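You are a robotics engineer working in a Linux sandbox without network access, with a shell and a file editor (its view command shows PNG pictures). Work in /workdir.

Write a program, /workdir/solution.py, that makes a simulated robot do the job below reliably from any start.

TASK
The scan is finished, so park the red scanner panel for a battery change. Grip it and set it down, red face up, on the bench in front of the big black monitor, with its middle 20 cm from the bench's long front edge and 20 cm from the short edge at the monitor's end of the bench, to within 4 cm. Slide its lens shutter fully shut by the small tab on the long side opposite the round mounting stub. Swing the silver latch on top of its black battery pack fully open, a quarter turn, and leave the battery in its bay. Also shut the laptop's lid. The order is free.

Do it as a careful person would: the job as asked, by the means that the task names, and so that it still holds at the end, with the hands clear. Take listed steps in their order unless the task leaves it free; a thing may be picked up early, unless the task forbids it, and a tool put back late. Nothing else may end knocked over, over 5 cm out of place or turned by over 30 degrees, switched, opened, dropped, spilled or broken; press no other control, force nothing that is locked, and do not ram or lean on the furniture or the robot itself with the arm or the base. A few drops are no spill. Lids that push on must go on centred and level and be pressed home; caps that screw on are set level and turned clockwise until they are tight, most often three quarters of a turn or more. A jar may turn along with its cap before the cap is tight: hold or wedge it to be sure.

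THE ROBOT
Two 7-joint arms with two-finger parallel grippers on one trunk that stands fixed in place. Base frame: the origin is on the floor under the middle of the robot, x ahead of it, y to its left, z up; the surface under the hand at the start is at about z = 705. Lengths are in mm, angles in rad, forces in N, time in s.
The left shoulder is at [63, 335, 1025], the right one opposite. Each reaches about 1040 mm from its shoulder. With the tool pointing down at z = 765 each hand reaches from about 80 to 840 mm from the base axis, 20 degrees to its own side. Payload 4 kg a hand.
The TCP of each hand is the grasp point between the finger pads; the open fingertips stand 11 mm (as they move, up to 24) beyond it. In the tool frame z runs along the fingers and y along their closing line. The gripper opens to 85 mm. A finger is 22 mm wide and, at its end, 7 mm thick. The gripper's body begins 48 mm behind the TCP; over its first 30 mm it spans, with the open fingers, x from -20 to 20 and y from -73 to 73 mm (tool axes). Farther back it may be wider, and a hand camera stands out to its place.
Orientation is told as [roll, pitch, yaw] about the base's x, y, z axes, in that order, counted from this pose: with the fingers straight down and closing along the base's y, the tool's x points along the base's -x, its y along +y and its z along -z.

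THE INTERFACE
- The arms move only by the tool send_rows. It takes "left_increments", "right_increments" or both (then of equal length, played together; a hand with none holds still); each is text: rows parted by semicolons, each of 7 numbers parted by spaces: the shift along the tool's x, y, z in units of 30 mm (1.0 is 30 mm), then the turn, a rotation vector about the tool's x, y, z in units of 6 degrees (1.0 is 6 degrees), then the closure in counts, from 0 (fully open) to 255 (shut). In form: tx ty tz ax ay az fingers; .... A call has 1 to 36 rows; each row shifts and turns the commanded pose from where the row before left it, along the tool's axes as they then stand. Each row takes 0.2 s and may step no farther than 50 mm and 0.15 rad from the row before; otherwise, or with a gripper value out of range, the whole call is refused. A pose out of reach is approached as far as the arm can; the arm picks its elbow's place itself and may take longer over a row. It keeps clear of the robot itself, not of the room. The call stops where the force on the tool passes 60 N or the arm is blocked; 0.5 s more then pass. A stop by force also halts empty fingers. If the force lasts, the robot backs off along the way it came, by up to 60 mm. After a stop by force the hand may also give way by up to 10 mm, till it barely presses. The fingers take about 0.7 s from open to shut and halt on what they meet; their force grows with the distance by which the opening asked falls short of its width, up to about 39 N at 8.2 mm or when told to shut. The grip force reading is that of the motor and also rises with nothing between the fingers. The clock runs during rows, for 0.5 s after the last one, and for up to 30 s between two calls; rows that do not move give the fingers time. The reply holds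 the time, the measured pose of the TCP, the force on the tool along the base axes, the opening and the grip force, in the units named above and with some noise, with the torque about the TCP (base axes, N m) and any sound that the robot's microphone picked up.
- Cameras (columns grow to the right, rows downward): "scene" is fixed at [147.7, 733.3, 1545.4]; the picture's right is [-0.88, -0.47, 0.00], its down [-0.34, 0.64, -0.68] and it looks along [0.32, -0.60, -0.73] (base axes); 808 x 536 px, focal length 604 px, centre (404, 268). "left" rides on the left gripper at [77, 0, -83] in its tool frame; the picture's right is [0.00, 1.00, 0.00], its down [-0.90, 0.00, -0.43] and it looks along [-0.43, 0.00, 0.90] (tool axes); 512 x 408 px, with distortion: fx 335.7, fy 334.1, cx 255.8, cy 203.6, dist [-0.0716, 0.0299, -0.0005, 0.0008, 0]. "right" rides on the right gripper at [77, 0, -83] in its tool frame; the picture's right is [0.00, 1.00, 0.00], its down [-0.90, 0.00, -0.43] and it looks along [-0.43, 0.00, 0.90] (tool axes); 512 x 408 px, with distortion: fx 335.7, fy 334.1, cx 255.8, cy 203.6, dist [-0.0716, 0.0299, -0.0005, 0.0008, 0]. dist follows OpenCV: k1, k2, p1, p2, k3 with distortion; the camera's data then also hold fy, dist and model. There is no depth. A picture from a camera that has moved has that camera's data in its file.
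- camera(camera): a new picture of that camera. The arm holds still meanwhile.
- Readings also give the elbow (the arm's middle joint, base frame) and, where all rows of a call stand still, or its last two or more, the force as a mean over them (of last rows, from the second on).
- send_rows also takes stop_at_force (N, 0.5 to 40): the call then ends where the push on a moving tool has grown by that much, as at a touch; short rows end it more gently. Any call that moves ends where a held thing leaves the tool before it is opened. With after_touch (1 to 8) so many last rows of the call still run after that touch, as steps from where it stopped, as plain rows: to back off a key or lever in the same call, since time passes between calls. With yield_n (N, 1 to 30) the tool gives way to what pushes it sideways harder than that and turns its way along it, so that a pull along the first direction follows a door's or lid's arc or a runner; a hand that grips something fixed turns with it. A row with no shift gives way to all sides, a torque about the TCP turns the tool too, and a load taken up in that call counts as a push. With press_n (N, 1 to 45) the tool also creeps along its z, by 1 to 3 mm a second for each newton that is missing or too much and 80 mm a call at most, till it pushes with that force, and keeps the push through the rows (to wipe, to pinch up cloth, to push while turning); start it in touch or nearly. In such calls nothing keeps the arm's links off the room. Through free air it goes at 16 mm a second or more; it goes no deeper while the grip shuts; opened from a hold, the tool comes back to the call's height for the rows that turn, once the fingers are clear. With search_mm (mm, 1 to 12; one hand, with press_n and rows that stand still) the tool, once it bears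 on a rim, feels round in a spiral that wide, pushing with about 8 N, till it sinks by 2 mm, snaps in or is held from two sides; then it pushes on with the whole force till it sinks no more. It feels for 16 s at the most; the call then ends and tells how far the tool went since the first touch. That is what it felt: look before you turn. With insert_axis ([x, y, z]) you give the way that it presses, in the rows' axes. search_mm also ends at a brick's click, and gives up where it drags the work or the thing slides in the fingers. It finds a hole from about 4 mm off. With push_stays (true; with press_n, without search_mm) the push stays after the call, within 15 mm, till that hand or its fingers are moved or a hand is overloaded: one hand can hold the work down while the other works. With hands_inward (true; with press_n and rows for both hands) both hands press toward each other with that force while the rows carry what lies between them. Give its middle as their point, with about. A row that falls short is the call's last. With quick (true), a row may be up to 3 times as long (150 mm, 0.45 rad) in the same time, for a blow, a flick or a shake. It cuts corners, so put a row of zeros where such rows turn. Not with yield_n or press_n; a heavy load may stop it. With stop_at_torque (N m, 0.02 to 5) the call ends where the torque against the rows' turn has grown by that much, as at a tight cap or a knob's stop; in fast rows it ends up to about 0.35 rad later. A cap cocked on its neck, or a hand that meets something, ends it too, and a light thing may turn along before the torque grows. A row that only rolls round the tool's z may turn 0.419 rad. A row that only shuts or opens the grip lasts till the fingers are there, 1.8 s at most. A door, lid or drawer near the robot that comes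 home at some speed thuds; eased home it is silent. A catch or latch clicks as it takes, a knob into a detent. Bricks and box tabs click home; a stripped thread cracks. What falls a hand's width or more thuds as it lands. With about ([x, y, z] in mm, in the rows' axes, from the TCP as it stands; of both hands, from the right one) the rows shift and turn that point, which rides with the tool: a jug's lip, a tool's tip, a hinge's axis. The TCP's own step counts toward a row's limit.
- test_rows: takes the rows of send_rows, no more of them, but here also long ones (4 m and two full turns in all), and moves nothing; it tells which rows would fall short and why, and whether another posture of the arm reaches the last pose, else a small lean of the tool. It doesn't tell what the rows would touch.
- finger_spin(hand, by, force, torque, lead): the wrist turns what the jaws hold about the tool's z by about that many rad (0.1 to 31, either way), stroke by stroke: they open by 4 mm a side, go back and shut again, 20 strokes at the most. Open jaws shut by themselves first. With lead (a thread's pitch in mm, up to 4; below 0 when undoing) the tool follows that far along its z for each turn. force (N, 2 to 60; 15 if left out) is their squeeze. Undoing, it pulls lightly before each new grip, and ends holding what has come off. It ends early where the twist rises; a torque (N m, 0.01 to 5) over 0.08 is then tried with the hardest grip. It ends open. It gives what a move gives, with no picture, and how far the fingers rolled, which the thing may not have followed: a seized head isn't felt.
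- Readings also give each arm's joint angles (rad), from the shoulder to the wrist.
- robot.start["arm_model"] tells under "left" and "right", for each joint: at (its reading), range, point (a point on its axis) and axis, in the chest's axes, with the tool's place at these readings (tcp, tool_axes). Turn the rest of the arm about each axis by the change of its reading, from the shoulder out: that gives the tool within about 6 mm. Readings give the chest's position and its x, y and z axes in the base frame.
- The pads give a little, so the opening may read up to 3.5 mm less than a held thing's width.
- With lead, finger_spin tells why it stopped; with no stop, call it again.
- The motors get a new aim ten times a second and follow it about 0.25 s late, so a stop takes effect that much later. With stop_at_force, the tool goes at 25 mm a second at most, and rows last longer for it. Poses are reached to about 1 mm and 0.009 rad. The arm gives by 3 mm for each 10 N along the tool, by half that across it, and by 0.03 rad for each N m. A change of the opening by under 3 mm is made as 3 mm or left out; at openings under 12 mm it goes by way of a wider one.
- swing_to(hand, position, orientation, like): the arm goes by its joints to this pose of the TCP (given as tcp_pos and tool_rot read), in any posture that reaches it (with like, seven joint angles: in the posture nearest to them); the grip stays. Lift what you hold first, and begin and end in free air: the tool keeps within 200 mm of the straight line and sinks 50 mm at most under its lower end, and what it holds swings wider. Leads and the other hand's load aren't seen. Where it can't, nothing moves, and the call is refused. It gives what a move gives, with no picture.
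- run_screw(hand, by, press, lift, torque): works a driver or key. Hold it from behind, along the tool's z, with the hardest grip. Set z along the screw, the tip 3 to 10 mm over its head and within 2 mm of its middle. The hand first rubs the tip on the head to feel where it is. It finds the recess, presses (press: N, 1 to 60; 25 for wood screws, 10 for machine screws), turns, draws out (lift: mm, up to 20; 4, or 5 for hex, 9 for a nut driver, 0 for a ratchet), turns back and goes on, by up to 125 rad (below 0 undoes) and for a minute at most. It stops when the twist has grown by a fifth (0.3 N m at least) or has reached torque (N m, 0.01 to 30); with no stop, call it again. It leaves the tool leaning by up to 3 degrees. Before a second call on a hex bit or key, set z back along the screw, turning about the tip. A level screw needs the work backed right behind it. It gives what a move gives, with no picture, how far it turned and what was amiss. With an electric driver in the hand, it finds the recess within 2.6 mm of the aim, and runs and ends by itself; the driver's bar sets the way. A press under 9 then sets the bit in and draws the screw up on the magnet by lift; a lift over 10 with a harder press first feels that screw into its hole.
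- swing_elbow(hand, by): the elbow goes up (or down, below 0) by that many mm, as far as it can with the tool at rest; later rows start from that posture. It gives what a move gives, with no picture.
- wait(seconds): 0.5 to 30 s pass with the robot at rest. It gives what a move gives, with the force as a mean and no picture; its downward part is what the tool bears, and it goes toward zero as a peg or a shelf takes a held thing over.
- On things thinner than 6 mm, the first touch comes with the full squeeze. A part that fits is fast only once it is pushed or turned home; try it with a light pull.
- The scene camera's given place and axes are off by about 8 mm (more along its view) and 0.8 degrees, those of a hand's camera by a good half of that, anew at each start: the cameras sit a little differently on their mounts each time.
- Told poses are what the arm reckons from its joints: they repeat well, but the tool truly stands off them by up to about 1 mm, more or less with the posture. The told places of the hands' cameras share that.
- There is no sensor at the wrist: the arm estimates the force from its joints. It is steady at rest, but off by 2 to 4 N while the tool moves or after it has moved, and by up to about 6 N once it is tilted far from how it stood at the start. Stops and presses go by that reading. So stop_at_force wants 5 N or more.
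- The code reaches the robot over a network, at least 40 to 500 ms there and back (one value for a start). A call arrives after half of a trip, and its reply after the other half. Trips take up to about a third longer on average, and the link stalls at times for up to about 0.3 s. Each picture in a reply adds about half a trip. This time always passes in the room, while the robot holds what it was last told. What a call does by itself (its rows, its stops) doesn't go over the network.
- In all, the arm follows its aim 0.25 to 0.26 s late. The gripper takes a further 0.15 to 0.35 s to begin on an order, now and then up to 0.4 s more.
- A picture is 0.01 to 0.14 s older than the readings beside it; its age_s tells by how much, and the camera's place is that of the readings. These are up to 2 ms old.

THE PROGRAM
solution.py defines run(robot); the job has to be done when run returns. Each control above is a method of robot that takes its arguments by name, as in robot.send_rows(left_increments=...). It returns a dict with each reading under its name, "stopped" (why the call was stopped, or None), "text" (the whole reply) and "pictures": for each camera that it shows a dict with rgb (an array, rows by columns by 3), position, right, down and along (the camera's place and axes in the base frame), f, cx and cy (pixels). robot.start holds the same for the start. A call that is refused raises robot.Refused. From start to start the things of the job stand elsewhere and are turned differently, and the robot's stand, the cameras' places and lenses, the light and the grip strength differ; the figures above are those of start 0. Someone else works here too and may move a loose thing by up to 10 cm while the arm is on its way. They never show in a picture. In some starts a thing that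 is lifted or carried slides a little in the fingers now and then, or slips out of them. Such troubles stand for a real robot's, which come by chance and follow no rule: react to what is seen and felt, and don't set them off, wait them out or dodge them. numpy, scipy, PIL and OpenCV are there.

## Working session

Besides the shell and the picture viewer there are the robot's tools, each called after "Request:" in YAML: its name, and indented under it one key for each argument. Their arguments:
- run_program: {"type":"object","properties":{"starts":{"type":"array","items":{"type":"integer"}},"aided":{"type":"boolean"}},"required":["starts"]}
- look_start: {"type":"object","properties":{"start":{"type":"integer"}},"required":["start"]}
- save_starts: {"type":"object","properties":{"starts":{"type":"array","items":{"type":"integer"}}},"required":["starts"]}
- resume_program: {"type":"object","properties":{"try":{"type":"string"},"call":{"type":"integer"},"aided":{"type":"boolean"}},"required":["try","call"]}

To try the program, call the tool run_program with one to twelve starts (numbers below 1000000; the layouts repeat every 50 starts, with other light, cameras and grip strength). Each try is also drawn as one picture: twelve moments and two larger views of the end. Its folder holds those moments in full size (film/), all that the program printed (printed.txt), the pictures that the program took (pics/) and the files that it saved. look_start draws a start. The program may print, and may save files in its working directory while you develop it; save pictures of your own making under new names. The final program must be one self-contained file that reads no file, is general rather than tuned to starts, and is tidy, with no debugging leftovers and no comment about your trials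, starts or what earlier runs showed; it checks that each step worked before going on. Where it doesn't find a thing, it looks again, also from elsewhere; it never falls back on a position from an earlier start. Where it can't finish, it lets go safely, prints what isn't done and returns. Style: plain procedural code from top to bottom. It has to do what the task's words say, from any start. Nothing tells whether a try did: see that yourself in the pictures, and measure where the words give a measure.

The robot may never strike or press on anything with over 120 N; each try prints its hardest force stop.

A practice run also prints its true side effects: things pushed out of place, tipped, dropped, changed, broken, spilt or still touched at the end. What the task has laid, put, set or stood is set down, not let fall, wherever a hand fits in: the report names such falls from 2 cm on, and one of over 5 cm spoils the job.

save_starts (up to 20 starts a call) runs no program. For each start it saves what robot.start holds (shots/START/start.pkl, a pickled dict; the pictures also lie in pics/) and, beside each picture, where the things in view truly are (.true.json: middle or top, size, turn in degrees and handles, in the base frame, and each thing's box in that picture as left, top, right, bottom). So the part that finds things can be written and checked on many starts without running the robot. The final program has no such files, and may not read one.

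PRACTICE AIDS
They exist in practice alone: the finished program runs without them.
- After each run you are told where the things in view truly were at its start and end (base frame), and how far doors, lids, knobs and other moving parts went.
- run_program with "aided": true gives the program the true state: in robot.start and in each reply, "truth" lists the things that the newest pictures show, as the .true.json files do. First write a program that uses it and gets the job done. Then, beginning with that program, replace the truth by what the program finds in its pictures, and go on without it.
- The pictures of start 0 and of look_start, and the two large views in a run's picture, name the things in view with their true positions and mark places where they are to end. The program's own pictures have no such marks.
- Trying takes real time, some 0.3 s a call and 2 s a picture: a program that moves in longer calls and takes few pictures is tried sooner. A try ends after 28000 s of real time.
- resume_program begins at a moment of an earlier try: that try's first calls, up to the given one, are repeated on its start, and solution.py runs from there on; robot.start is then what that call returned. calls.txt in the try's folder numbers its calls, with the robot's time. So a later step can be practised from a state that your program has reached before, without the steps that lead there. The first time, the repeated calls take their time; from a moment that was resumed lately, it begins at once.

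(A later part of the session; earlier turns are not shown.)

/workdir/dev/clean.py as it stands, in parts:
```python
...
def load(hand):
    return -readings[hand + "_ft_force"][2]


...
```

```bash
cd /workdir && cat dev/e4.py; for s in 5 7 13 17; do echo == $s; cut -c1-220 runs/006_start$s/printed.txt | head -30; done; grep -n "send_\|camera" runs/008_start7/log.txt | sed -n 20,50p | cut -c1-220
```

```text
LOG=[]
def shot(h,tag):
    r=snap(h); p=r['pictures'][h]; t,R=pose(h)
    LOG.append(dict(tag=tag,hand=h,pic=p,tcp=t,R=R,truth=r['truth']))
    print('   cam in tool',R.T@(p['position']-t),R.T@p['along']*100,R.T@p['right']*100, S['r'][h+'_joint angles'])
SH={'left':np.array([63,335,1025.]),'right':np.array([63,-335,1025.])}
def swing(h,p,R):
    d=p-R[:,2]*310-SH[h]; az=np.arctan2(d[1],d[0]); yaw=np.arctan2(-R[0,1],R[1,1]); s=1 if h=='left' else -1
    q7=np.pi-(s*(yaw-az))%(2*np.pi)
    like=[-s*az,0.5,0,1.5,0,1.2,float(np.clip(q7,-3,3))]
    try:
        S['r']=S['robot'].swing_to(hand=h,position=list(p),orientation=list(Rot.from_matrix(R@DOWN).as_euler('xyz')),like=like)
    except S['robot'].Refused as e:
        print('refused',e)
    show(h,'swing'); print('    want',p,'like',np.array(like))
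def run(robot):
    init(robot)
    P=thing(robot.start,'red scanner panel'); c=np.array(P['centre']); c[2]=705; A=rz(np.radians(P['yaw']))
    L=thing(robot.start,'laptop lid'); pv=np.array(L['pivot'])
    W=lambda *v: c+A@np.array(v,float)
    for h in ('left','right'):
        t,R=pose(h); LOG.append(dict(tag='start',hand=h,pic=robot.start['pictures'][h],tcp=t,R=R,truth=robot.start['truth']))
    r=robot.test_rows(left_increments='0 0 5 0 0 0 0; 0 0 0 0 0 -20 0; 0 5 0 0 0 0 0'); print(r)
    r=robot.test_rows(left_increments='0 0 5 0 0 0 0; -20 0 0 0 0 0 0; 0 5 0 0 0 0 0; 0 -25 0 0 0 0 0'); print(r)
    h='left'
    go(h,[look_pose(np.array([380,240,1280.]),[450,340,705],[0,1,0])]); shot(h,'corner')
    go(h,[look_pose(np.array([pv[0]-430,pv[1]-60,1230.]),pv-[130,0,0],[0,1,0])]); shot(h,'laptop')
    swing(h,np.array([290,600,1170.]),rz(2.5)@DOWN)
    h='right'
    for tag,eye,tg,rt in (('over',(30,0,450),(30,0,70),(0,1,0)),('over2',(30,0,450),(30,0,70),(0,-1,0)),('tab',(270,30,300),(100,30,50),(0,-1,0))):
        swing(h,*look_pose(W(*eye),W(*tg),A@rt)); shot(h,tag)
    for sg in (-1,1):
        R=frame([0,0,-1],sg*A[:,1])
        swing(h,W(-93,0,260),R); shot(h,'hov%d'%sg)
        go(h,[(W(-93,0,150),R)]); shot(h,'low%d'%sg)
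        go(h,[(W(-93,0,260),R)])
    pickle.dump(LOG,open('log.pkl','wb'))
== 5
{'stopped': None, 'text': 'every row is in reach', 'every row is in reach': '', 'truth': [{'name': 'red scanner panel', 'centre': [463.0, -345.0, 755.0], 'size': [241.0, 320.0, 100.0], 'yaw': -107.0, 'tilt': 0, 'foot_top
{'stopped': None, 'text': 'left hand would fall short: row 2, 3, 4 (row 2: joint 4 at its end (1 is at the shoulder); short by 285.0 mm and 0.0 rad; no clear posture reaches the last pose from here)', 'left hand would fa
 t=1.9 left [417.9, 235.1, 1176.1] [0.154, 0.27, 0.066] F [-0.8, 1.1, -0.3] T [-0.14, -0.11, 0.13] w 85.1 0.0 stop None
   cam in tool [ 76.47  -2.09 -83.07] [-42.92   0.03  90.32] [ -0.03 100.    -0.03] [0.403, 0.372, 0.182, 1.028, 0.007, 2.049, 2.876]
 t=3.6 left [558.1, 145.5, 1155.9] [0.087, -0.105, 0.044] F [-0.8, 0.3, -0.4] T [0.03, -0.13, 0.01] w 85.1 0.0 stop None
   cam in tool [ 76.65  -1.77 -82.96] [-43.01  -0.02  90.28] [-0.15 99.99 -0.04] [0.51, 0.513, 0.187, 0.831, 0.03, 1.742, 2.751]
swing t=8.1 left [290.2, 600.3, 1170.1] [-0.003, 0.005, 2.498] F [0.1, 1.2, 1.2] T [-0.05, -0.08, -0.03] w 85.1 0.0 stop None
    want [ 290.  600. 1170.] like [-0.86  0.5   0.    1.5   0.    1.2   1.5 ]
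swing t=21.9 right [444.8, -405.6, 1046.9] [0.0, 0.449, -1.871] F [-0.4, -1.4, 0.0] T [0.07, -0.06, 0.19] w 85.1 0.0 stop None
    want [ 444.4  -405.85 1046.89] like [-0.53  0.5   0.    1.5   0.    1.2   1.8 ]
   cam in tool [ 76.37  -0.06 -83.31] [-43.16  -0.05  90.21] [  0.03 100.     0.08] [-0.777, 0.272, -0.312, 1.655, -0.37, 1.326, 1.852]
swing t=34.2 right [463.8, -341.4, 1047.5] [0.004, 0.443, 1.272] F [-1.5, -0.7, -2.2] T [-0.18, -0.13, 0.11] w 85.1 0.1 stop None
    want [ 464.06 -341.53 1046.89] like [ 0.27  0.5   0.    1.5   0.    1.2  -2.14]
   cam in tool [ 77.58   0.14 -82.84] [-42.92  -0.1   90.32] [  0.07 100.     0.15] [0.351, 0.38, 0.145, 1.477, 0.33, 1.518, -2.135]
swing t=37.8 right [438.2, -527.2, 934.4] [0.004, -0.15, 1.274] F [-1.4, -0.7, -1.0] T [0.08, -0.12, 0.18] w 85.1 0.0 stop None
    want [ 438.65 -527.24  934.52] like [-0.58  0.5   0.    1.5   0.    1.2  -1.29]
   cam in tool [ 77.35   0.12 -83.29] [-42.97  -0.03  90.3 ] [  0.06 100.     0.08] [-0.689, 0.429, -0.143, 1.709, -0.098, 1.051, -1.26]
swing t=41.1 right [490.6, -255.7, 965.7] [0.002, -0.003, 1.274] F [-0.1, 0.1, -0.5] T [0.06, -0.07, 0.06] w 85.1 0.1 stop None
    want [ 490.19 -256.06  965.  ] like [ 0.18  0.5   0.    1.5   0.    1.2  -2.05]
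   cam in tool [ 77.53   0.43 -83.03] [-43.    -0.06  90.29] [ -0.08 100.     0.03] [0.084, 0.384, -0.115, 1.653, 0.045, 1.108, -2.079]
 t=42.4 right [490.2, -256.7, 854.7] [0.0, 0.002, 1.274] F [0.6, 1.9, 0.2] T [-0.47, 0.23, 0.14] w 85.1 0.1 stop None
   cam in tool [ 77.69   0.45 -82.94] [-43.03  -0.03  90.26] [ -0.11 100.    -0.03] [0.11, 0.539, -0.082, 1.82, 0.063, 0.785, -2.093]
 t=43.8 right [489.3, -256.1, 965.1] [-0.003, 0.002, 1.272] F [-1.0, -1.0, -1.3] T [0.01, -0.04, 0.04] w 85.1 0.1 stop None
swing t=53.7 right [490.2, -256.1, 964.7] [0.002, -0.002, -1.873] F [1.6, 0.6, -1.2] T [-0.23, 0.31, 0.15] w 85.1 0.1 stop None
    want [ 490.19 -256.06  965.  ] like [0.18 0.5  0.   1.5  0.   1.2  1.09]
   cam in tool [ 76.1   -0.15 -83.35] [-42.95  -0.01  90.31] [  0.   100.     0.01] [0.14, 0.38, -0.04, 1.658, 0.019, 1.103, 1.084]
 t=55.1 right [489.4, -256.0, 854.9] [-0.002, 0.002, -1.862] F [0.4, 0.7, -1.3] T [-0.3, 0.05, 0.15] w 85.1 0.0 stop None
   cam in tool [ 75.96   0.19 -83.25] [-42.96  -0.09  90.3 ] [ -0.16 100.     0.02] [0.147, 0.534, -0.028, 1.822, 0.016, 0.785, 1.098]
 t=56.5 right [489.8, -255.7, 965.0] [0.0, 0.004, -1.864] F [0.8, -1.5, -1.2] T [0.13, 0.18, 0.15] w 85.1 0.1 stop None
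== 7
{'stopped': None, 'text': 'every row is in reach', 'every row is in reach': '', 'truth': [{'name': 'red scanner panel', 'centre': [440.0, -297.0, 754.0], 'size': [241.0, 320.0, 100.0], 'yaw': 76.0, 'tilt': 2, 'foot_top_z
{'stopped': None, 'text': 'left hand would fall short: row 2, 3, 4 (row 2: the arm is stretched; short by 274.0 mm and 0.0 rad; no clear posture reaches the last pose from here)', 'left hand would fall short': 'row 2, 3,
 t=2.7 left [414.8, 237.8, 1180.6] [0.145, 0.262, 0.056] F [0.1, -0.9, 0.5] T [0.21, 0.17, -0.02] w 85.1 0.1 stop None
   cam in tool [ 75.48  -0.46 -82.88] [-43.12   0.09  90.24] [  0.09 100.01  -0.05] [0.403, 0.354, 0.187, 1.037, 0.005, 2.046, 2.89]
 t=5.5 left [657.2, 247.5, 1155.0] [0.09, -0.103, 0.051] F [0.0, 1.0, 0.8] T [-0.13, 0.14, -0.03] w 85.1 0.2 stop None
   cam in tool [ 74.83  -0.73 -81.92] [-43.06   0.13  90.25] [  0.03 100.    -0.12] [0.222, 0.775, 0.161, 0.346, -0.007, 1.941, 2.972]
swing t=11.3 left [289.9, 600.4, 1170.3] [0.002, 0.003, 2.499] F [0.9, -0.5, 0.5] T [0.33, 0.18, -0.06] w 85.1 0.2 stop None
    want [ 290.  600. 1170.] like [-0.86  0.5   0.    1.5   0.    1.2   1.5 ]
swing t=26.4 right [456.0, -235.2, 1047.3] [0.002, 0.442, 1.326] F [-0.5, -1.9, 3.0] T [0.44, -0.07, 0.0] w 85.1 0.1 stop None
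    want [ 455.39 -235.26 1046.89] like [ 0.5   0.5   0.    1.5   0.    1.2  -2.31]
   cam in tool [ 76.96  -0.41 -82.96] [-43.06   0.04  90.26] [  0.17 100.     0.03] [0.668, 0.443, 0.298, 1.393, 0.227, 1.59, -2.222]
swing t=39.2 right [439.7, -300.5, 1047.5] [0.0, 0.447, -1.813] F [0.7, -2.5, 0.0] T [0.11, 0.04, -0.05] w 85.1 0.1 stop None
    want [ 439.12 -300.53 1046.89] like [-0.27  0.5   0.    1.5   0.    1.2   1.6 ]
   cam in tool [ 76.58   0.36 -83.06] [-43.03  -0.01  90.27] [  0.04 100.     0.03] [-0.574, 0.182, -0.344, 1.768, -0.41, 1.227, 1.709]
swing t=43.7 right [455.3, -113.4, 933.9] [-0.005, -0.154, -1.813] F [2.9, -1.2, 2.1] T [0.28, 0.48, -0.01] w 85.1 0.0 stop None
    want [ 454.78 -113.73  934.52] like [0.58 0.5  0.   1.5  0.   1.2  0.74]
   cam in tool [ 76.04   0.31 -83.45] [-42.8   -0.02  90.38] [  0.03 100.     0.03] [0.569, 0.52, 0.002, 1.55, 0.108, 1.189, 0.714]
swing t=47.8 right [417.6, -387.2, 964.7] [0.002, 0.0, -1.817] F [0.8, -1.8, 1.7] T [0.29, 0.19, -0.06] w 85.1 0.1 stop None
    want [ 417.5  -387.24  965.  ] like [-0.15  0.5   0.    1.5   0.    1.2   1.47]
   cam in tool [ 76.33   0.68 -82.9 ] [-43.05  -0.06  90.25] [ 0.12 99.99  0.13] [-0.33, 0.23, -0.204, 1.883, 0.054, 1.031, 1.429]
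 t=49.9 right [416.7, -386.7, 854.9] [-0.002, -0.002, -1.815] F [1.7, -0.2, 3.0] T [0.1, 0.14, 0.04] w 85.1 0.0 stop None
   cam in tool [ 76.11   0.3  -83.35] [-42.87   0.18  90.35] [ -0.02 100.    -0.21] [-0.297, 0.417, -0.178, 2.061, 0.117, 0.674, 1.367]
 t=52.1 right [417.8, -387.5, 965.0] [0.002, 0.002, -1.815] F [0.5, -0.3, -1.0] T [0.02, 0.06, 0.04] w 85.1 0.1 stop None
swing t=62.2 right [417.4, -387.6, 964.8] [-0.002, -0.002, 1.332] F [0.2, -0.5, -0.1] T [0.01, -0.06, 0.13] w 85.1 0.0 stop None
    want [ 417.5  -387.24  965.  ] like [-0.15  0.5   0.    1.5   0.    1.2  -1.67]
   cam in tool [ 77.3   -0.29 -83.25] [-43.09   0.02  90.24] [ 0.02 99.99 -0.01] [-0.387, 0.234, -0.271, 1.883, 0.07, 1.033, -1.723]
 t=64.1 right [417.0, -386.5, 855.0] [0.005, -0.002, 1.321] F [2.0, -4.0, 0.9] T [0.48, 0.36, 0.08] w 85.1 0.0 stop None
   cam in tool [ 77.22  -0.44 -83.66] [-43.07  -0.11  90.25] [  0.19 100.     0.2 ] [-0.358, 0.428, -0.255, 2.054, 0.162, 0.684, -1.822]
 t=66.2 right [417.8, -387.1, 965.7] [-0.002, 0.007, 1.323] F [0.7, -0.5, 1.8] T [0.2, 0.04, -0.13] w 85.1 0.1 stop None
== 13
{'stopped': None, 'text': 'every row is in reach', 'every row is in reach': '', 'truth': [{'name': 'red scanner panel', 'centre': [394.0, -229.0, 755.0], 'size': [241.0, 320.0, 100.0], 'yaw': 165.0, 'tilt': 0, 'foot_top_
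{'stopped': None, 'text': 'left hand would fall short: row 2, 3, 4 (row 2: joint 4 at its end (1 is at the shoulder); short by 274.0 mm and 0.0 rad; no clear posture reaches the last pose from here)', 'left hand would fa
 t=1.8 left [418.3, 238.6, 1176.3] [0.15, 0.271, 0.063] F [1.7, -1.0, -0.9] T [0.31, 0.24, 0.04] w 85.3 0.0 stop None
   cam in tool [ 77.84   0.56 -82.48] [-43.07   0.28  90.25] [ -0.1  100.    -0.36] [0.374, 0.368, 0.145, 1.03, 0.017, 2.047, 2.875]
 t=3.6 left [607.6, 197.2, 1155.7] [0.096, -0.101, 0.049] F [0.5, -1.0, 0.5] T [0.13, 0.06, 0.1] w 85.3 0.2 stop None
   cam in tool [ 78.07   0.52 -82.62] [-43.28  -0.03  90.15] [ -0.21 100.    -0.06] [0.347, 0.616, 0.122, 0.649, 0.054, 1.81, 2.852]
swing t=8.8 left [289.6, 600.3, 1169.9] [-0.006, 0.0, 2.497] F [-0.4, -1.5, 0.8] T [0.35, 0.14, 0.06] w 85.3 0.0 stop None
    want [ 290.  600. 1170.] like [-0.86  0.5   0.    1.5   0.    1.2   1.5 ]
swing t=20.4 right [332.6, -212.7, 1046.5] [0.004, 0.449, 2.881] F [0.4, -1.6, 0.6] T [0.26, 0.33, 0.09] w 85.3 0.2 stop None
    want [ 332.54 -212.53 1046.89] like [ 0.84  0.5   0.    1.5   0.    1.2  -1.1 ]
   cam in tool [ 76.65  -0.69 -83.18] [-43.18  -0.1   90.2 ] [ -0.1  100.     0.06] [0.539, -0.201, -0.215, 2.129, 0.401, 1.005, -1.199]
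swing t=32.5 right [397.4, -229.6, 1046.8] [0.0, 0.449, -0.26] F [0.0, -1.1, 1.3] T [0.1, 0.08, 0.02] w 85.3 0.0 stop None
    want [ 397.51 -229.94 1046.89] like [0.15 0.5  0.   1.5  0.   1.2  2.73]
   cam in tool [ 77.19   0.49 -82.91] [-43.03   0.05  90.27] [ -0.12 100.    -0.12] [-0.061, 0.435, -0.305, 1.422, -0.084, 1.7, 2.644]
swing t=36.1 right [210.6, -211.1, 934.5] [0.002, -0.154, -0.265] F [1.5, -0.9, 0.1] T [0.24, 0.5, 0.0] w 85.3 0.1 stop None
    want [ 211.02 -211.03  934.52] like [0.92 0.5  0.   1.5  0.   1.2  1.96]
   cam in tool [ 77.14   0.69 -82.91] [-42.96  -0.02  90.3 ] [ -0.1  100.    -0.02] [0.037, -0.229, -0.667, 2.419, -0.021, 0.813, 2.194]
swing t=39.1 right [484.3, -253.2, 964.5] [0.002, -0.002, -0.264] F [-0.5, -2.2, 1.7] T [0.34, 0.06, -0.21] w 85.3 0.0 stop None
    want [ 483.83 -253.07  965.  ] like [0.19 0.5  0.   1.5  0.   1.2  2.69]
   cam in tool [ 76.86   0.38 -83.35] [-43.03   0.08  90.28] [ -0.05 100.    -0.12] [0.059, 0.375, -0.161, 1.674, 0.065, 1.096, 2.642]
 t=40.6 right [483.4, -253.0, 855.4] [-0.004, 0.003, -0.264] F [0.1, -0.6, 0.0] T [0.2, 0.05, -0.04] w 85.3 0.0 stop None
   cam in tool [ 77.79   0.26 -82.77] [-43.     0.14  90.28] [ -0.07 100.    -0.18] [0.068, 0.534, -0.157, 1.834, 0.113, 0.785, 2.594]
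 t=42.2 right [483.0, -253.1, 965.3] [0.0, -0.003, -0.255] F [-0.2, -0.6, 0.3] T [0.06, 0.13, -0.12] w 85.3 0.0 stop None
swing t=52.1 right [483.7, -252.9, 965.2] [-0.002, 0.0, 2.883] F [0.7, -0.4, 0.3] T [-0.06, 0.29, -0.24] w 85.3 0.0 stop None
    want [ 483.83 -253.07  965.  ] like [ 0.19  0.5   0.    1.5   0.    1.2  -0.45]
   cam in tool [ 76.74  -0.6  -83.1 ] [-43.03   0.02  90.27] [ -0.03 100.    -0.02] [0.075, 0.372, -0.141, 1.674, 0.056, 1.1, -0.49]
 t=53.6 right [483.8, -253.5, 855.0] [0.002, -0.005, 2.874] F [0.6, -1.3, 0.7] T [0.25, 0.08, -0.04] w 85.3 0.2 stop None
   cam in tool [ 76.12  -0.18 -82.68] [-43.13  -0.08  90.22] [  0.   100.     0.09] [0.094, 0.532, -0.115, 1.833, 0.082, 0.785, -0.518]
 t=55.1 right [482.9, -253.3, 964.9] [-0.004, 0.003, 2.883] F [-0.3, -1.2, -0.2] T [0.08, 0.11, -0.16] w 85.3 0.1 stop None
== 17
{'stopped': None, 'text': 'every row is in reach', 'every row is in reach': '', 'truth': [{'name': 'red scanner panel', 'centre': [483.0, -39.0, 755.0], 'size': [241.0, 320.0, 100.0], 'yaw': -179.0, 'tilt': 0, 'foot_top_
{'stopped': None, 'text': 'left hand would fall short: row 2, 3, 4 (row 2: joint 4 at its end (1 is at the shoulder); short by 229.0 mm and 0.0 rad; no clear posture reaches the last pose from here)', 'left hand would fa
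 t=2.4 left [414.9, 246.7, 1177.6] [0.152, 0.283, 0.059] F [-1.0, -1.1, -0.5] T [0.3, -0.17, 0.11] w 85.0 0.0 stop None
   cam in tool [ 75.63  -1.25 -82.88] [-43.06   0.03  90.25] [  0.19 100.     0.07] [0.344, 0.363, 0.122, 1.038, 0.028, 2.054, 2.889]
 t=4.6 left [608.7, 146.9, 1156.5] [0.094, -0.112, 0.051] F [0.3, 0.8, -0.8] T [-0.28, -0.1, 0.17] w 85.0 0.1 stop None
   cam in tool [ 75.87  -0.88 -82.34] [-43.07  -0.07  90.25] [ -0.   100.     0.08] [0.419, 0.677, 0.098, 0.538, 0.072, 1.864, 2.765]
swing t=9.5 left [289.9, 600.0, 1170.3] [-0.002, 0.002, 2.505] F [0.4, 1.5, -2.4] T [-0.21, -0.13, 0.18] w 85.0 0.1 stop None
    want [ 290.  600. 1170.] like [-0.86  0.5   0.    1.5   0.    1.2   1.5 ]
swing t=20.7 right [419.4, -40.1, 1046.6] [0.004, 0.443, -3.123] F [-0.2, 0.5, 1.7] T [-0.01, 0.17, 0.05] w 85.0 0.1 stop None
    want [ 419.38  -40.11 1046.89] like [ 0.92  0.5   0.    1.5   0.    1.2  -0.9 ]
   cam in tool [ 77.37   0.77 -83.05] [-43.02  -0.01  90.28] [  0.22 100.     0.13] [1.075, 0.173, 0.208, 1.768, 0.37, 0.941, -1.037]
swing t=32.1 right [486.4, -38.7, 1046.6] [0.005, 0.447, 0.019] F [-0.1, 1.1, 0.3] T [-0.17, -0.2, 0.11] w 85.0 0.1 stop None
    want [ 486.63  -38.94 1046.89] like [0.49 0.5  0.   1.5  0.   1.2  2.67]
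   cam in tool [ 76.77  -0.35 -83.3 ] [-43.01  -0.13  90.28] [  0.08 100.01   0.18] [0.356, 0.895, -0.449, 0.614, 0.07, 2.037, 2.47]
swing t=37.0 right [302.1, -72.5, 934.4] [0.002, -0.148, 0.016] F [0.2, 2.1, 0.6] T [-0.2, -0.08, 0.07] w 85.0 0.2 stop None
    want [302.15 -72.16 934.52] like [0.94 0.5  0.   1.5  0.   1.2  2.22]
   cam in tool [ 76.59  -0.43 -83.2 ] [-42.99   0.02  90.29] [  0.11 100.     0.04] [0.588, 0.211, -0.382, 2.053, 0.271, 0.822, 2.021]
swing t=40.9 right [576.3, -37.8, 964.9] [0.0, -0.002, 0.019] F [-2.0, 1.5, 0.4] T [-0.22, -0.33, 0.05] w 85.0 0.1 stop None
    want [575.99 -37.38 965.  ] like [0.53 0.5  0.   1.5  0.   1.2  2.63]
   cam in tool [ 76.85  -0.34 -83.25] [-43.09   0.09  90.25] [  0.21 100.     0.01] [0.339, 0.778, -0.401, 1.012, 0.283, 1.398, 2.48]
 t=42.6 right [575.8, -36.9, 855.2] [-0.002, -0.004, 0.019] F [-0.5, -0.5, 0.9] T [0.18, -0.18, 0.07] w 85.0 0.1 stop None
   cam in tool [ 76.89  -0.5  -83.01] [-42.91   0.19  90.32] [  0.19 100.    -0.11] [0.332, 0.874, -0.386, 1.192, 0.326, 1.131, 2.433]
 t=44.3 right [576.4, -37.7, 965.2] [0.004, 0.007, 0.011] F [0.6, 0.7, -0.6] T [-0.06, 0.02, 0.04] w 85.0 0.1 stop None
swing t=53.2 right [576.3, -37.6, 964.8] [0.0, -0.005, -3.121] F [-0.2, 0.7, 0.0] T [-0.1, -0.18, 0.11] w 85.0 0.1 stop None
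    want [575.99 -37.38 965.  ] like [ 0.53  0.5   0.    1.5   0.    1.2  -0.51]
   cam in tool [ 76.79   0.49 -83.08] [-42.95   0.12  90.31] [  0.23 100.01  -0.01] [0.698, 0.761, 0.415, 1.026, -0.288, 1.41, -0.318]
 t=54.9 right [576.9, -36.8, 855.3] [0.003, 0.004, -3.129] F [-0.7, 0.3, 0.2] T [-0.09, -0.16, 0.14] w 85.0 0.1 stop None
   cam in tool [ 76.73   0.81 -82.59] [-43.04   0.09  90.26] [  0.1  100.    -0.05] [0.703, 0.853, 0.38, 1.211, -0.311, 1.131, -0.298]
 t=57.3 right [574.8, -37.8, 964.3] [-0.004, 0.002, -3.127] F [0.2, 0.4, -0.1] T [0.03, -0.07, 0.07] w 85.0 0.0 stop None
51: 120.4   send_ right [419.6, -386.5, 736.6] [-0.002, -0.218, 1.344] F[2.5, -1.6, 0.4] T[0.16, 0.16, 0.03] w43.2 q[-0.5  0.7 -0.2  2.1 -0.2  0.3 -1.3]   
52: 122.5   send_ right [418.5, -386.0, 736.4] [0.004, -0.229, 1.339] F[-0.8, -0.6, 2.7] T[0.13, -0.09, 0.11] w37.8 q[-0.5  0.7 -0.2  2.1 -0.2  0.3 -1.3]   
53: 124.8   send_ right [419.3, -385.9, 761.7] [0.012, -0.183, 1.333] F[3.1, -1.0, -14.8] T[0.0, 1.21, -0.27] w37.8 q[-0.4  0.7 -0.2  2.1 -0.2  0.4 -1.3]   
54: 128.8   send_ right [479.0, -259.7, 780.0] [-0.021, -0.267, 1.4] F[0.6, -1.9, -21.1] T[-2.18, 0.05, 0.08] w37.8 q[-0.2  0.7 -0.3  2.  -0.3  0.4 -1.5]   
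55: 132.3   send_ right [482.9, -131.7, 764.7] [0.007, -0.227, 1.429] F[0.8, -1.6, -18.3] T[-2.14, 0.03, -0.17] w37.8 q[ 0.3  0.7  0.   1.9 -0.5  0.5 -1.6]   
56: 136.4   send_ right [489.7, -1.4, 769.4] [-0.007, -0.22, 1.48] F[1.1, -2.5, -19.8] T[-2.16, 0.12, -0.2] w37.8 q[ 0.6  0.8  0.1  1.7 -0.5  0.6 -1.8]   
57: 139.6   send_ right [487.1, 122.8, 754.7] [0.012, -0.229, 1.533] F[2.7, -0.8, -18.2] T[-1.79, -0.02, 0.32] w37.8 q[ 0.8  1.   0.2  1.4 -0.5  0.7 -2. ]   
59: 143.6   send_ right [492.1, 123.1, 741.8] [0.01, -0.302, 1.548] F[2.3, -1.2, -13.2] T[-1.65, -0.23, 0.21] w37.8 q[ 0.7  1.   0.1  1.4 -0.5  0.6 -1.9] 15.2 stopped in row 16 (right hand): the force on the tool changed
60: 145.3   send_ right [491.1, 119.9, 741.7] [0.01, -0.305, 1.541] F[1.9, -1.0, -14.2] T[-1.76, -0.17, -0.09] w37.8 q[ 0.7  1.   0.1  1.4 -0.5  0.6 -1.9] 10.2 stopped in row 4 (right hand): the force on the tool changed
61: 147.0   send_ right [490.0, 116.6, 741.3] [0.011, -0.318, 1.534] F[1.6, -0.6, -12.7] T[-1.68, 0.4, 0.02] w37.8 q[ 0.7  1.   0.1  1.5 -0.5  0.6 -1.9] 11.2 stopped in row 4 (right hand): the force on the tool changed b
62: 151.0   send_ right [488.8, 113.3, 737.7] [0.012, -0.318, 1.541] F[0.8, -3.4, 1.9] T[0.38, 0.1, 0.13] w85.1 q[ 0.7  1.   0.   1.5 -0.5  0.6 -1.8]   
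63: 153.8   send_ right [489.3, 116.2, 906.2] [0.012, -0.312, 1.539] F[1.4, -4.4, 0.2] T[0.49, 0.08, -0.05] w85.1 q[ 0.8  0.7  0.2  1.3 -0.4  1.  -2. ]   
66: 157.3   camera 6 right truth [493. 207. 755.] 88.0 0 [34.  0. -0.]
71: 165.5   camera 7 right truth [493. 207. 755.] 88.0 0 [34.  0. -0.]
77: 177.0   camera 8 right truth [493. 207. 755.] 88.0 0 [34.  0. -0.]
80: 183.1   send_ right [489.3, 108.2, 845.5] [-0.002, -0.074, 1.541] F[0.2, -1.4, 0.6] T[0.2, -0.01, -0.05] w85.1 q[ 0.8  0.9  0.   1.2 -0.1  1.  -2.3]   
81: 186.5   send_ right [489.0, 111.4, 780.5] [0.0, -0.07, 1.533] F[0.1, -1.8, 3.5] T[0.14, -0.01, 0.07] w85.1 q[ 0.8  0.9  0.   1.2 -0.1  0.9 -2.3] 6  
82: 189.1   send_ right [490.2, 115.0, 736.3] [0.0, -0.072, 1.533] F[1.0, -2.2, 1.6] T[0.28, -0.01, 0.15] w85.1 q[ 0.8  1.   0.   1.2 -0.1  0.8 -2.3] 8  
83: 191.4   send_ right [490.2, 114.9, 736.7] [0.0, -0.072, 1.533] F[1.0, -2.3, 1.7] T[0.3, -0.01, 0.15] w43.2 q[ 0.8  1.   0.   1.2 -0.1  0.8 -2.3]   
84: 193.4   send_ right [489.3, 115.5, 736.3] [0.004, -0.218, 1.532] F[1.3, -1.7, -0.3] T[0.3, 0.13, -0.04] w43.2 q[ 0.7  1.  -0.1  1.4 -0.2  0.6 -2.2]   
85: 195.4   send_ right [489.4, 116.0, 736.6] [0.004, -0.223, 1.534] F[1.2, -2.7, 1.5] T[0.25, -0.29, -0.36] w37.1 q[ 0.7  1.  -0.1  1.4 -0.2  0.6 -2.2]   
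86: 197.7   send_ right [487.0, 112.4, 757.3] [0.007, -0.168, 1.534] F[0.4, -1.0, -17.3] T[-1.56, 0.1, -0.13] w37.8 q[ 0.7  1.  -0.   1.3 -0.1  0.7 -2.3]   
87: 200.0   send_ right [487.2, 138.4, 745.2] [0.014, -0.225, 1.548] F[2.0, 1.6, -10.6] T[0.4, -0.37, 0.19] w37.1 q[ 0.7  1.  -0.1  1.3 -0.2  0.7 -2.2]  stopped in row 5 (right hand): the arm was blocked; the commanded p
89: 202.5   send_ right [486.8, 136.3, 737.9] [0.012, -0.225, 1.545] F[0.4, -0.5, 3.4] T[-0.11, 0.5, 0.39] w37.1 q[ 0.7  1.  -0.1  1.3 -0.2  0.7 -2.2] 7.6 stopped in row 8 (right hand): the force on the tool changed by a
90: 204.9   send_ right [486.4, 136.4, 738.1] [0.012, -0.221, 1.545] F[0.1, -1.7, 3.3] T[0.2, -0.2, 0.06] w85.1 q[ 0.7  1.  -0.1  1.3 -0.2  0.7 -2.2]   
91: 207.5   send_ right [485.9, 136.8, 905.2] [0.012, -0.22, 1.545] F[0.4, -1.6, 0.0] T[0.17, -0.07, -0.1] w85.1 q[ 0.7  0.8 -0.   1.2 -0.2  1.  -2.3]   
94: 213.3   camera 9 right truth [489. 227. 755.] 89.0 0 [34.  0. -0.]
100: 226.6   camera 10 right truth [489. 227. 755.] 89.0 0 [34.  0. -0.]
103: 232.0   send_ right [486.8, 127.1, 846.1] [0.004, -0.068, 1.55] F[2.4, -2.7, 1.9] T[0.47, 0.33, 0.02] w85.1 q[ 0.8  0.9  0.   1.1 -0.1  1.1 -2.3]   
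104: 235.4   send_ right [487.2, 131.7, 780.1] [0.006, -0.068, 1.55] F[2.3, -1.0, 1.6] T[0.2, 0.27, 0.14] w85.1 q[ 0.8  1.   0.   1.2 -0.1  1.  -2.3] 6  
105: 238.0   send_ right [487.4, 135.8, 736.4] [-0.007, -0.071, 1.541] F[0.9, -2.4, 1.4] T[0.33, 0.0, 0.14] w85.1 q[ 0.8  1.   0.   1.2 -0.1  0.9 -2.3] 8  
```

```bash
cd /workdir && python3 - <<'EOF'
import json,glob
for s in range(30):
    T={}
    for f in glob.glob(f'shots/{s}/pics/*.true.json')+glob.glob(f'shots/{s}/*.true.json'):
        d=json.load(open(f))
        for t in (d if isinstance(d,list) else d.get('things',d.get('truth'))): T[t['name']]=t
    p=T['red scanner panel']; b=T.get('bench space in front of the monitor',{}).get('top')
    print(s,p['centre'],p['yaw'],b)
print(json.dumps(p))
EOF
```

```text
0 [379.0, -99.0, 755.0] -163.0 [470.0, 230.0, 705.0]
1 [429.0, -340.0, 755.0] 179.0 [420.0, 280.0, 705.0]
2 [403.0, -170.0, 755.0] 179.0 [420.0, 330.0, 705.0]
3 [383.0, -206.0, 755.0] 88.0 [420.0, 280.0, 705.0]
4 [417.0, -88.0, 755.0] 90.0 [420.0, 330.0, 705.0]
5 [463.0, -345.0, 755.0] -107.0 [420.0, 280.0, 705.0]
6 [461.0, -285.0, 755.0] -98.0 [420.0, 230.0, 705.0]
7 [440.0, -297.0, 754.0] 76.0 [520.0, 380.0, 705.0]
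8 [415.0, -267.0, 755.0] 91.0 [420.0, 230.0, 705.0]
9 [349.0, -166.0, 755.0] -79.0 [420.0, 280.0, 705.0]
10 [372.0, -423.0, 755.0] -6.0 [420.0, 280.0, 705.0]
11 [389.0, -235.0, 754.0] 74.0 [470.0, 230.0, 705.0]
12 [386.0, -268.0, 755.0] -163.0 [420.0, 330.0, 705.0]
13 [394.0, -229.0, 755.0] 165.0 [470.0, 330.0, 705.0]
14 [344.0, -68.0, 755.0] 9.0 [420.0, 280.0, 705.0]
15 [357.0, -121.0, 755.0] -85.0 [420.0, 230.0, 705.0]
16 [390.0, -219.0, 755.0] -15.0 [470.0, 230.0, 705.0]
17 [483.0, -39.0, 755.0] -179.0 [470.0, 280.0, 705.0]
18 [407.0, -263.0, 755.0] -5.0 [470.0, 280.0, 705.0]
19 [454.0, -302.0, 755.0] -78.0 [470.0, 280.0, 705.0]
20 [406.0, -269.0, 755.0] -173.0 [420.0, 280.0, 705.0]
21 [392.0, -226.0, 755.0] 91.0 [470.0, 280.0, 705.0]
22 [391.0, -119.0, 755.0] -106.0 [470.0, 230.0, 705.0]
23 [383.0, -382.0, 755.0] -98.0 [470.0, 230.0, 705.0]
24 [396.0, -330.0, 755.0] 2.0 [470.0, 280.0, 705.0]
25 [487.0, -259.0, 755.0] -164.0 [470.0, 330.0, 705.0]
26 [409.0, -78.0, 755.0] -91.0 [420.0, 280.0, 705.0]
27 [396.0, -324.0, 755.0] -106.0 [420.0, 280.0, 705.0]
28 [361.0, -202.0, 755.0] -90.0 [420.0, 230.0, 705.0]
29 [399.0, -448.0, 755.0] -174.0 [420.0, 230.0, 705.0]
{"name": "red scanner panel", "centre": [399.0, -448.0, 755.0], "size": [241.0, 320.0, 100.0], "yaw": -174.0, "tilt": 0, "foot_top_z": [705.0, 804.0], "box": [-4, -4, 110, 153]}
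```

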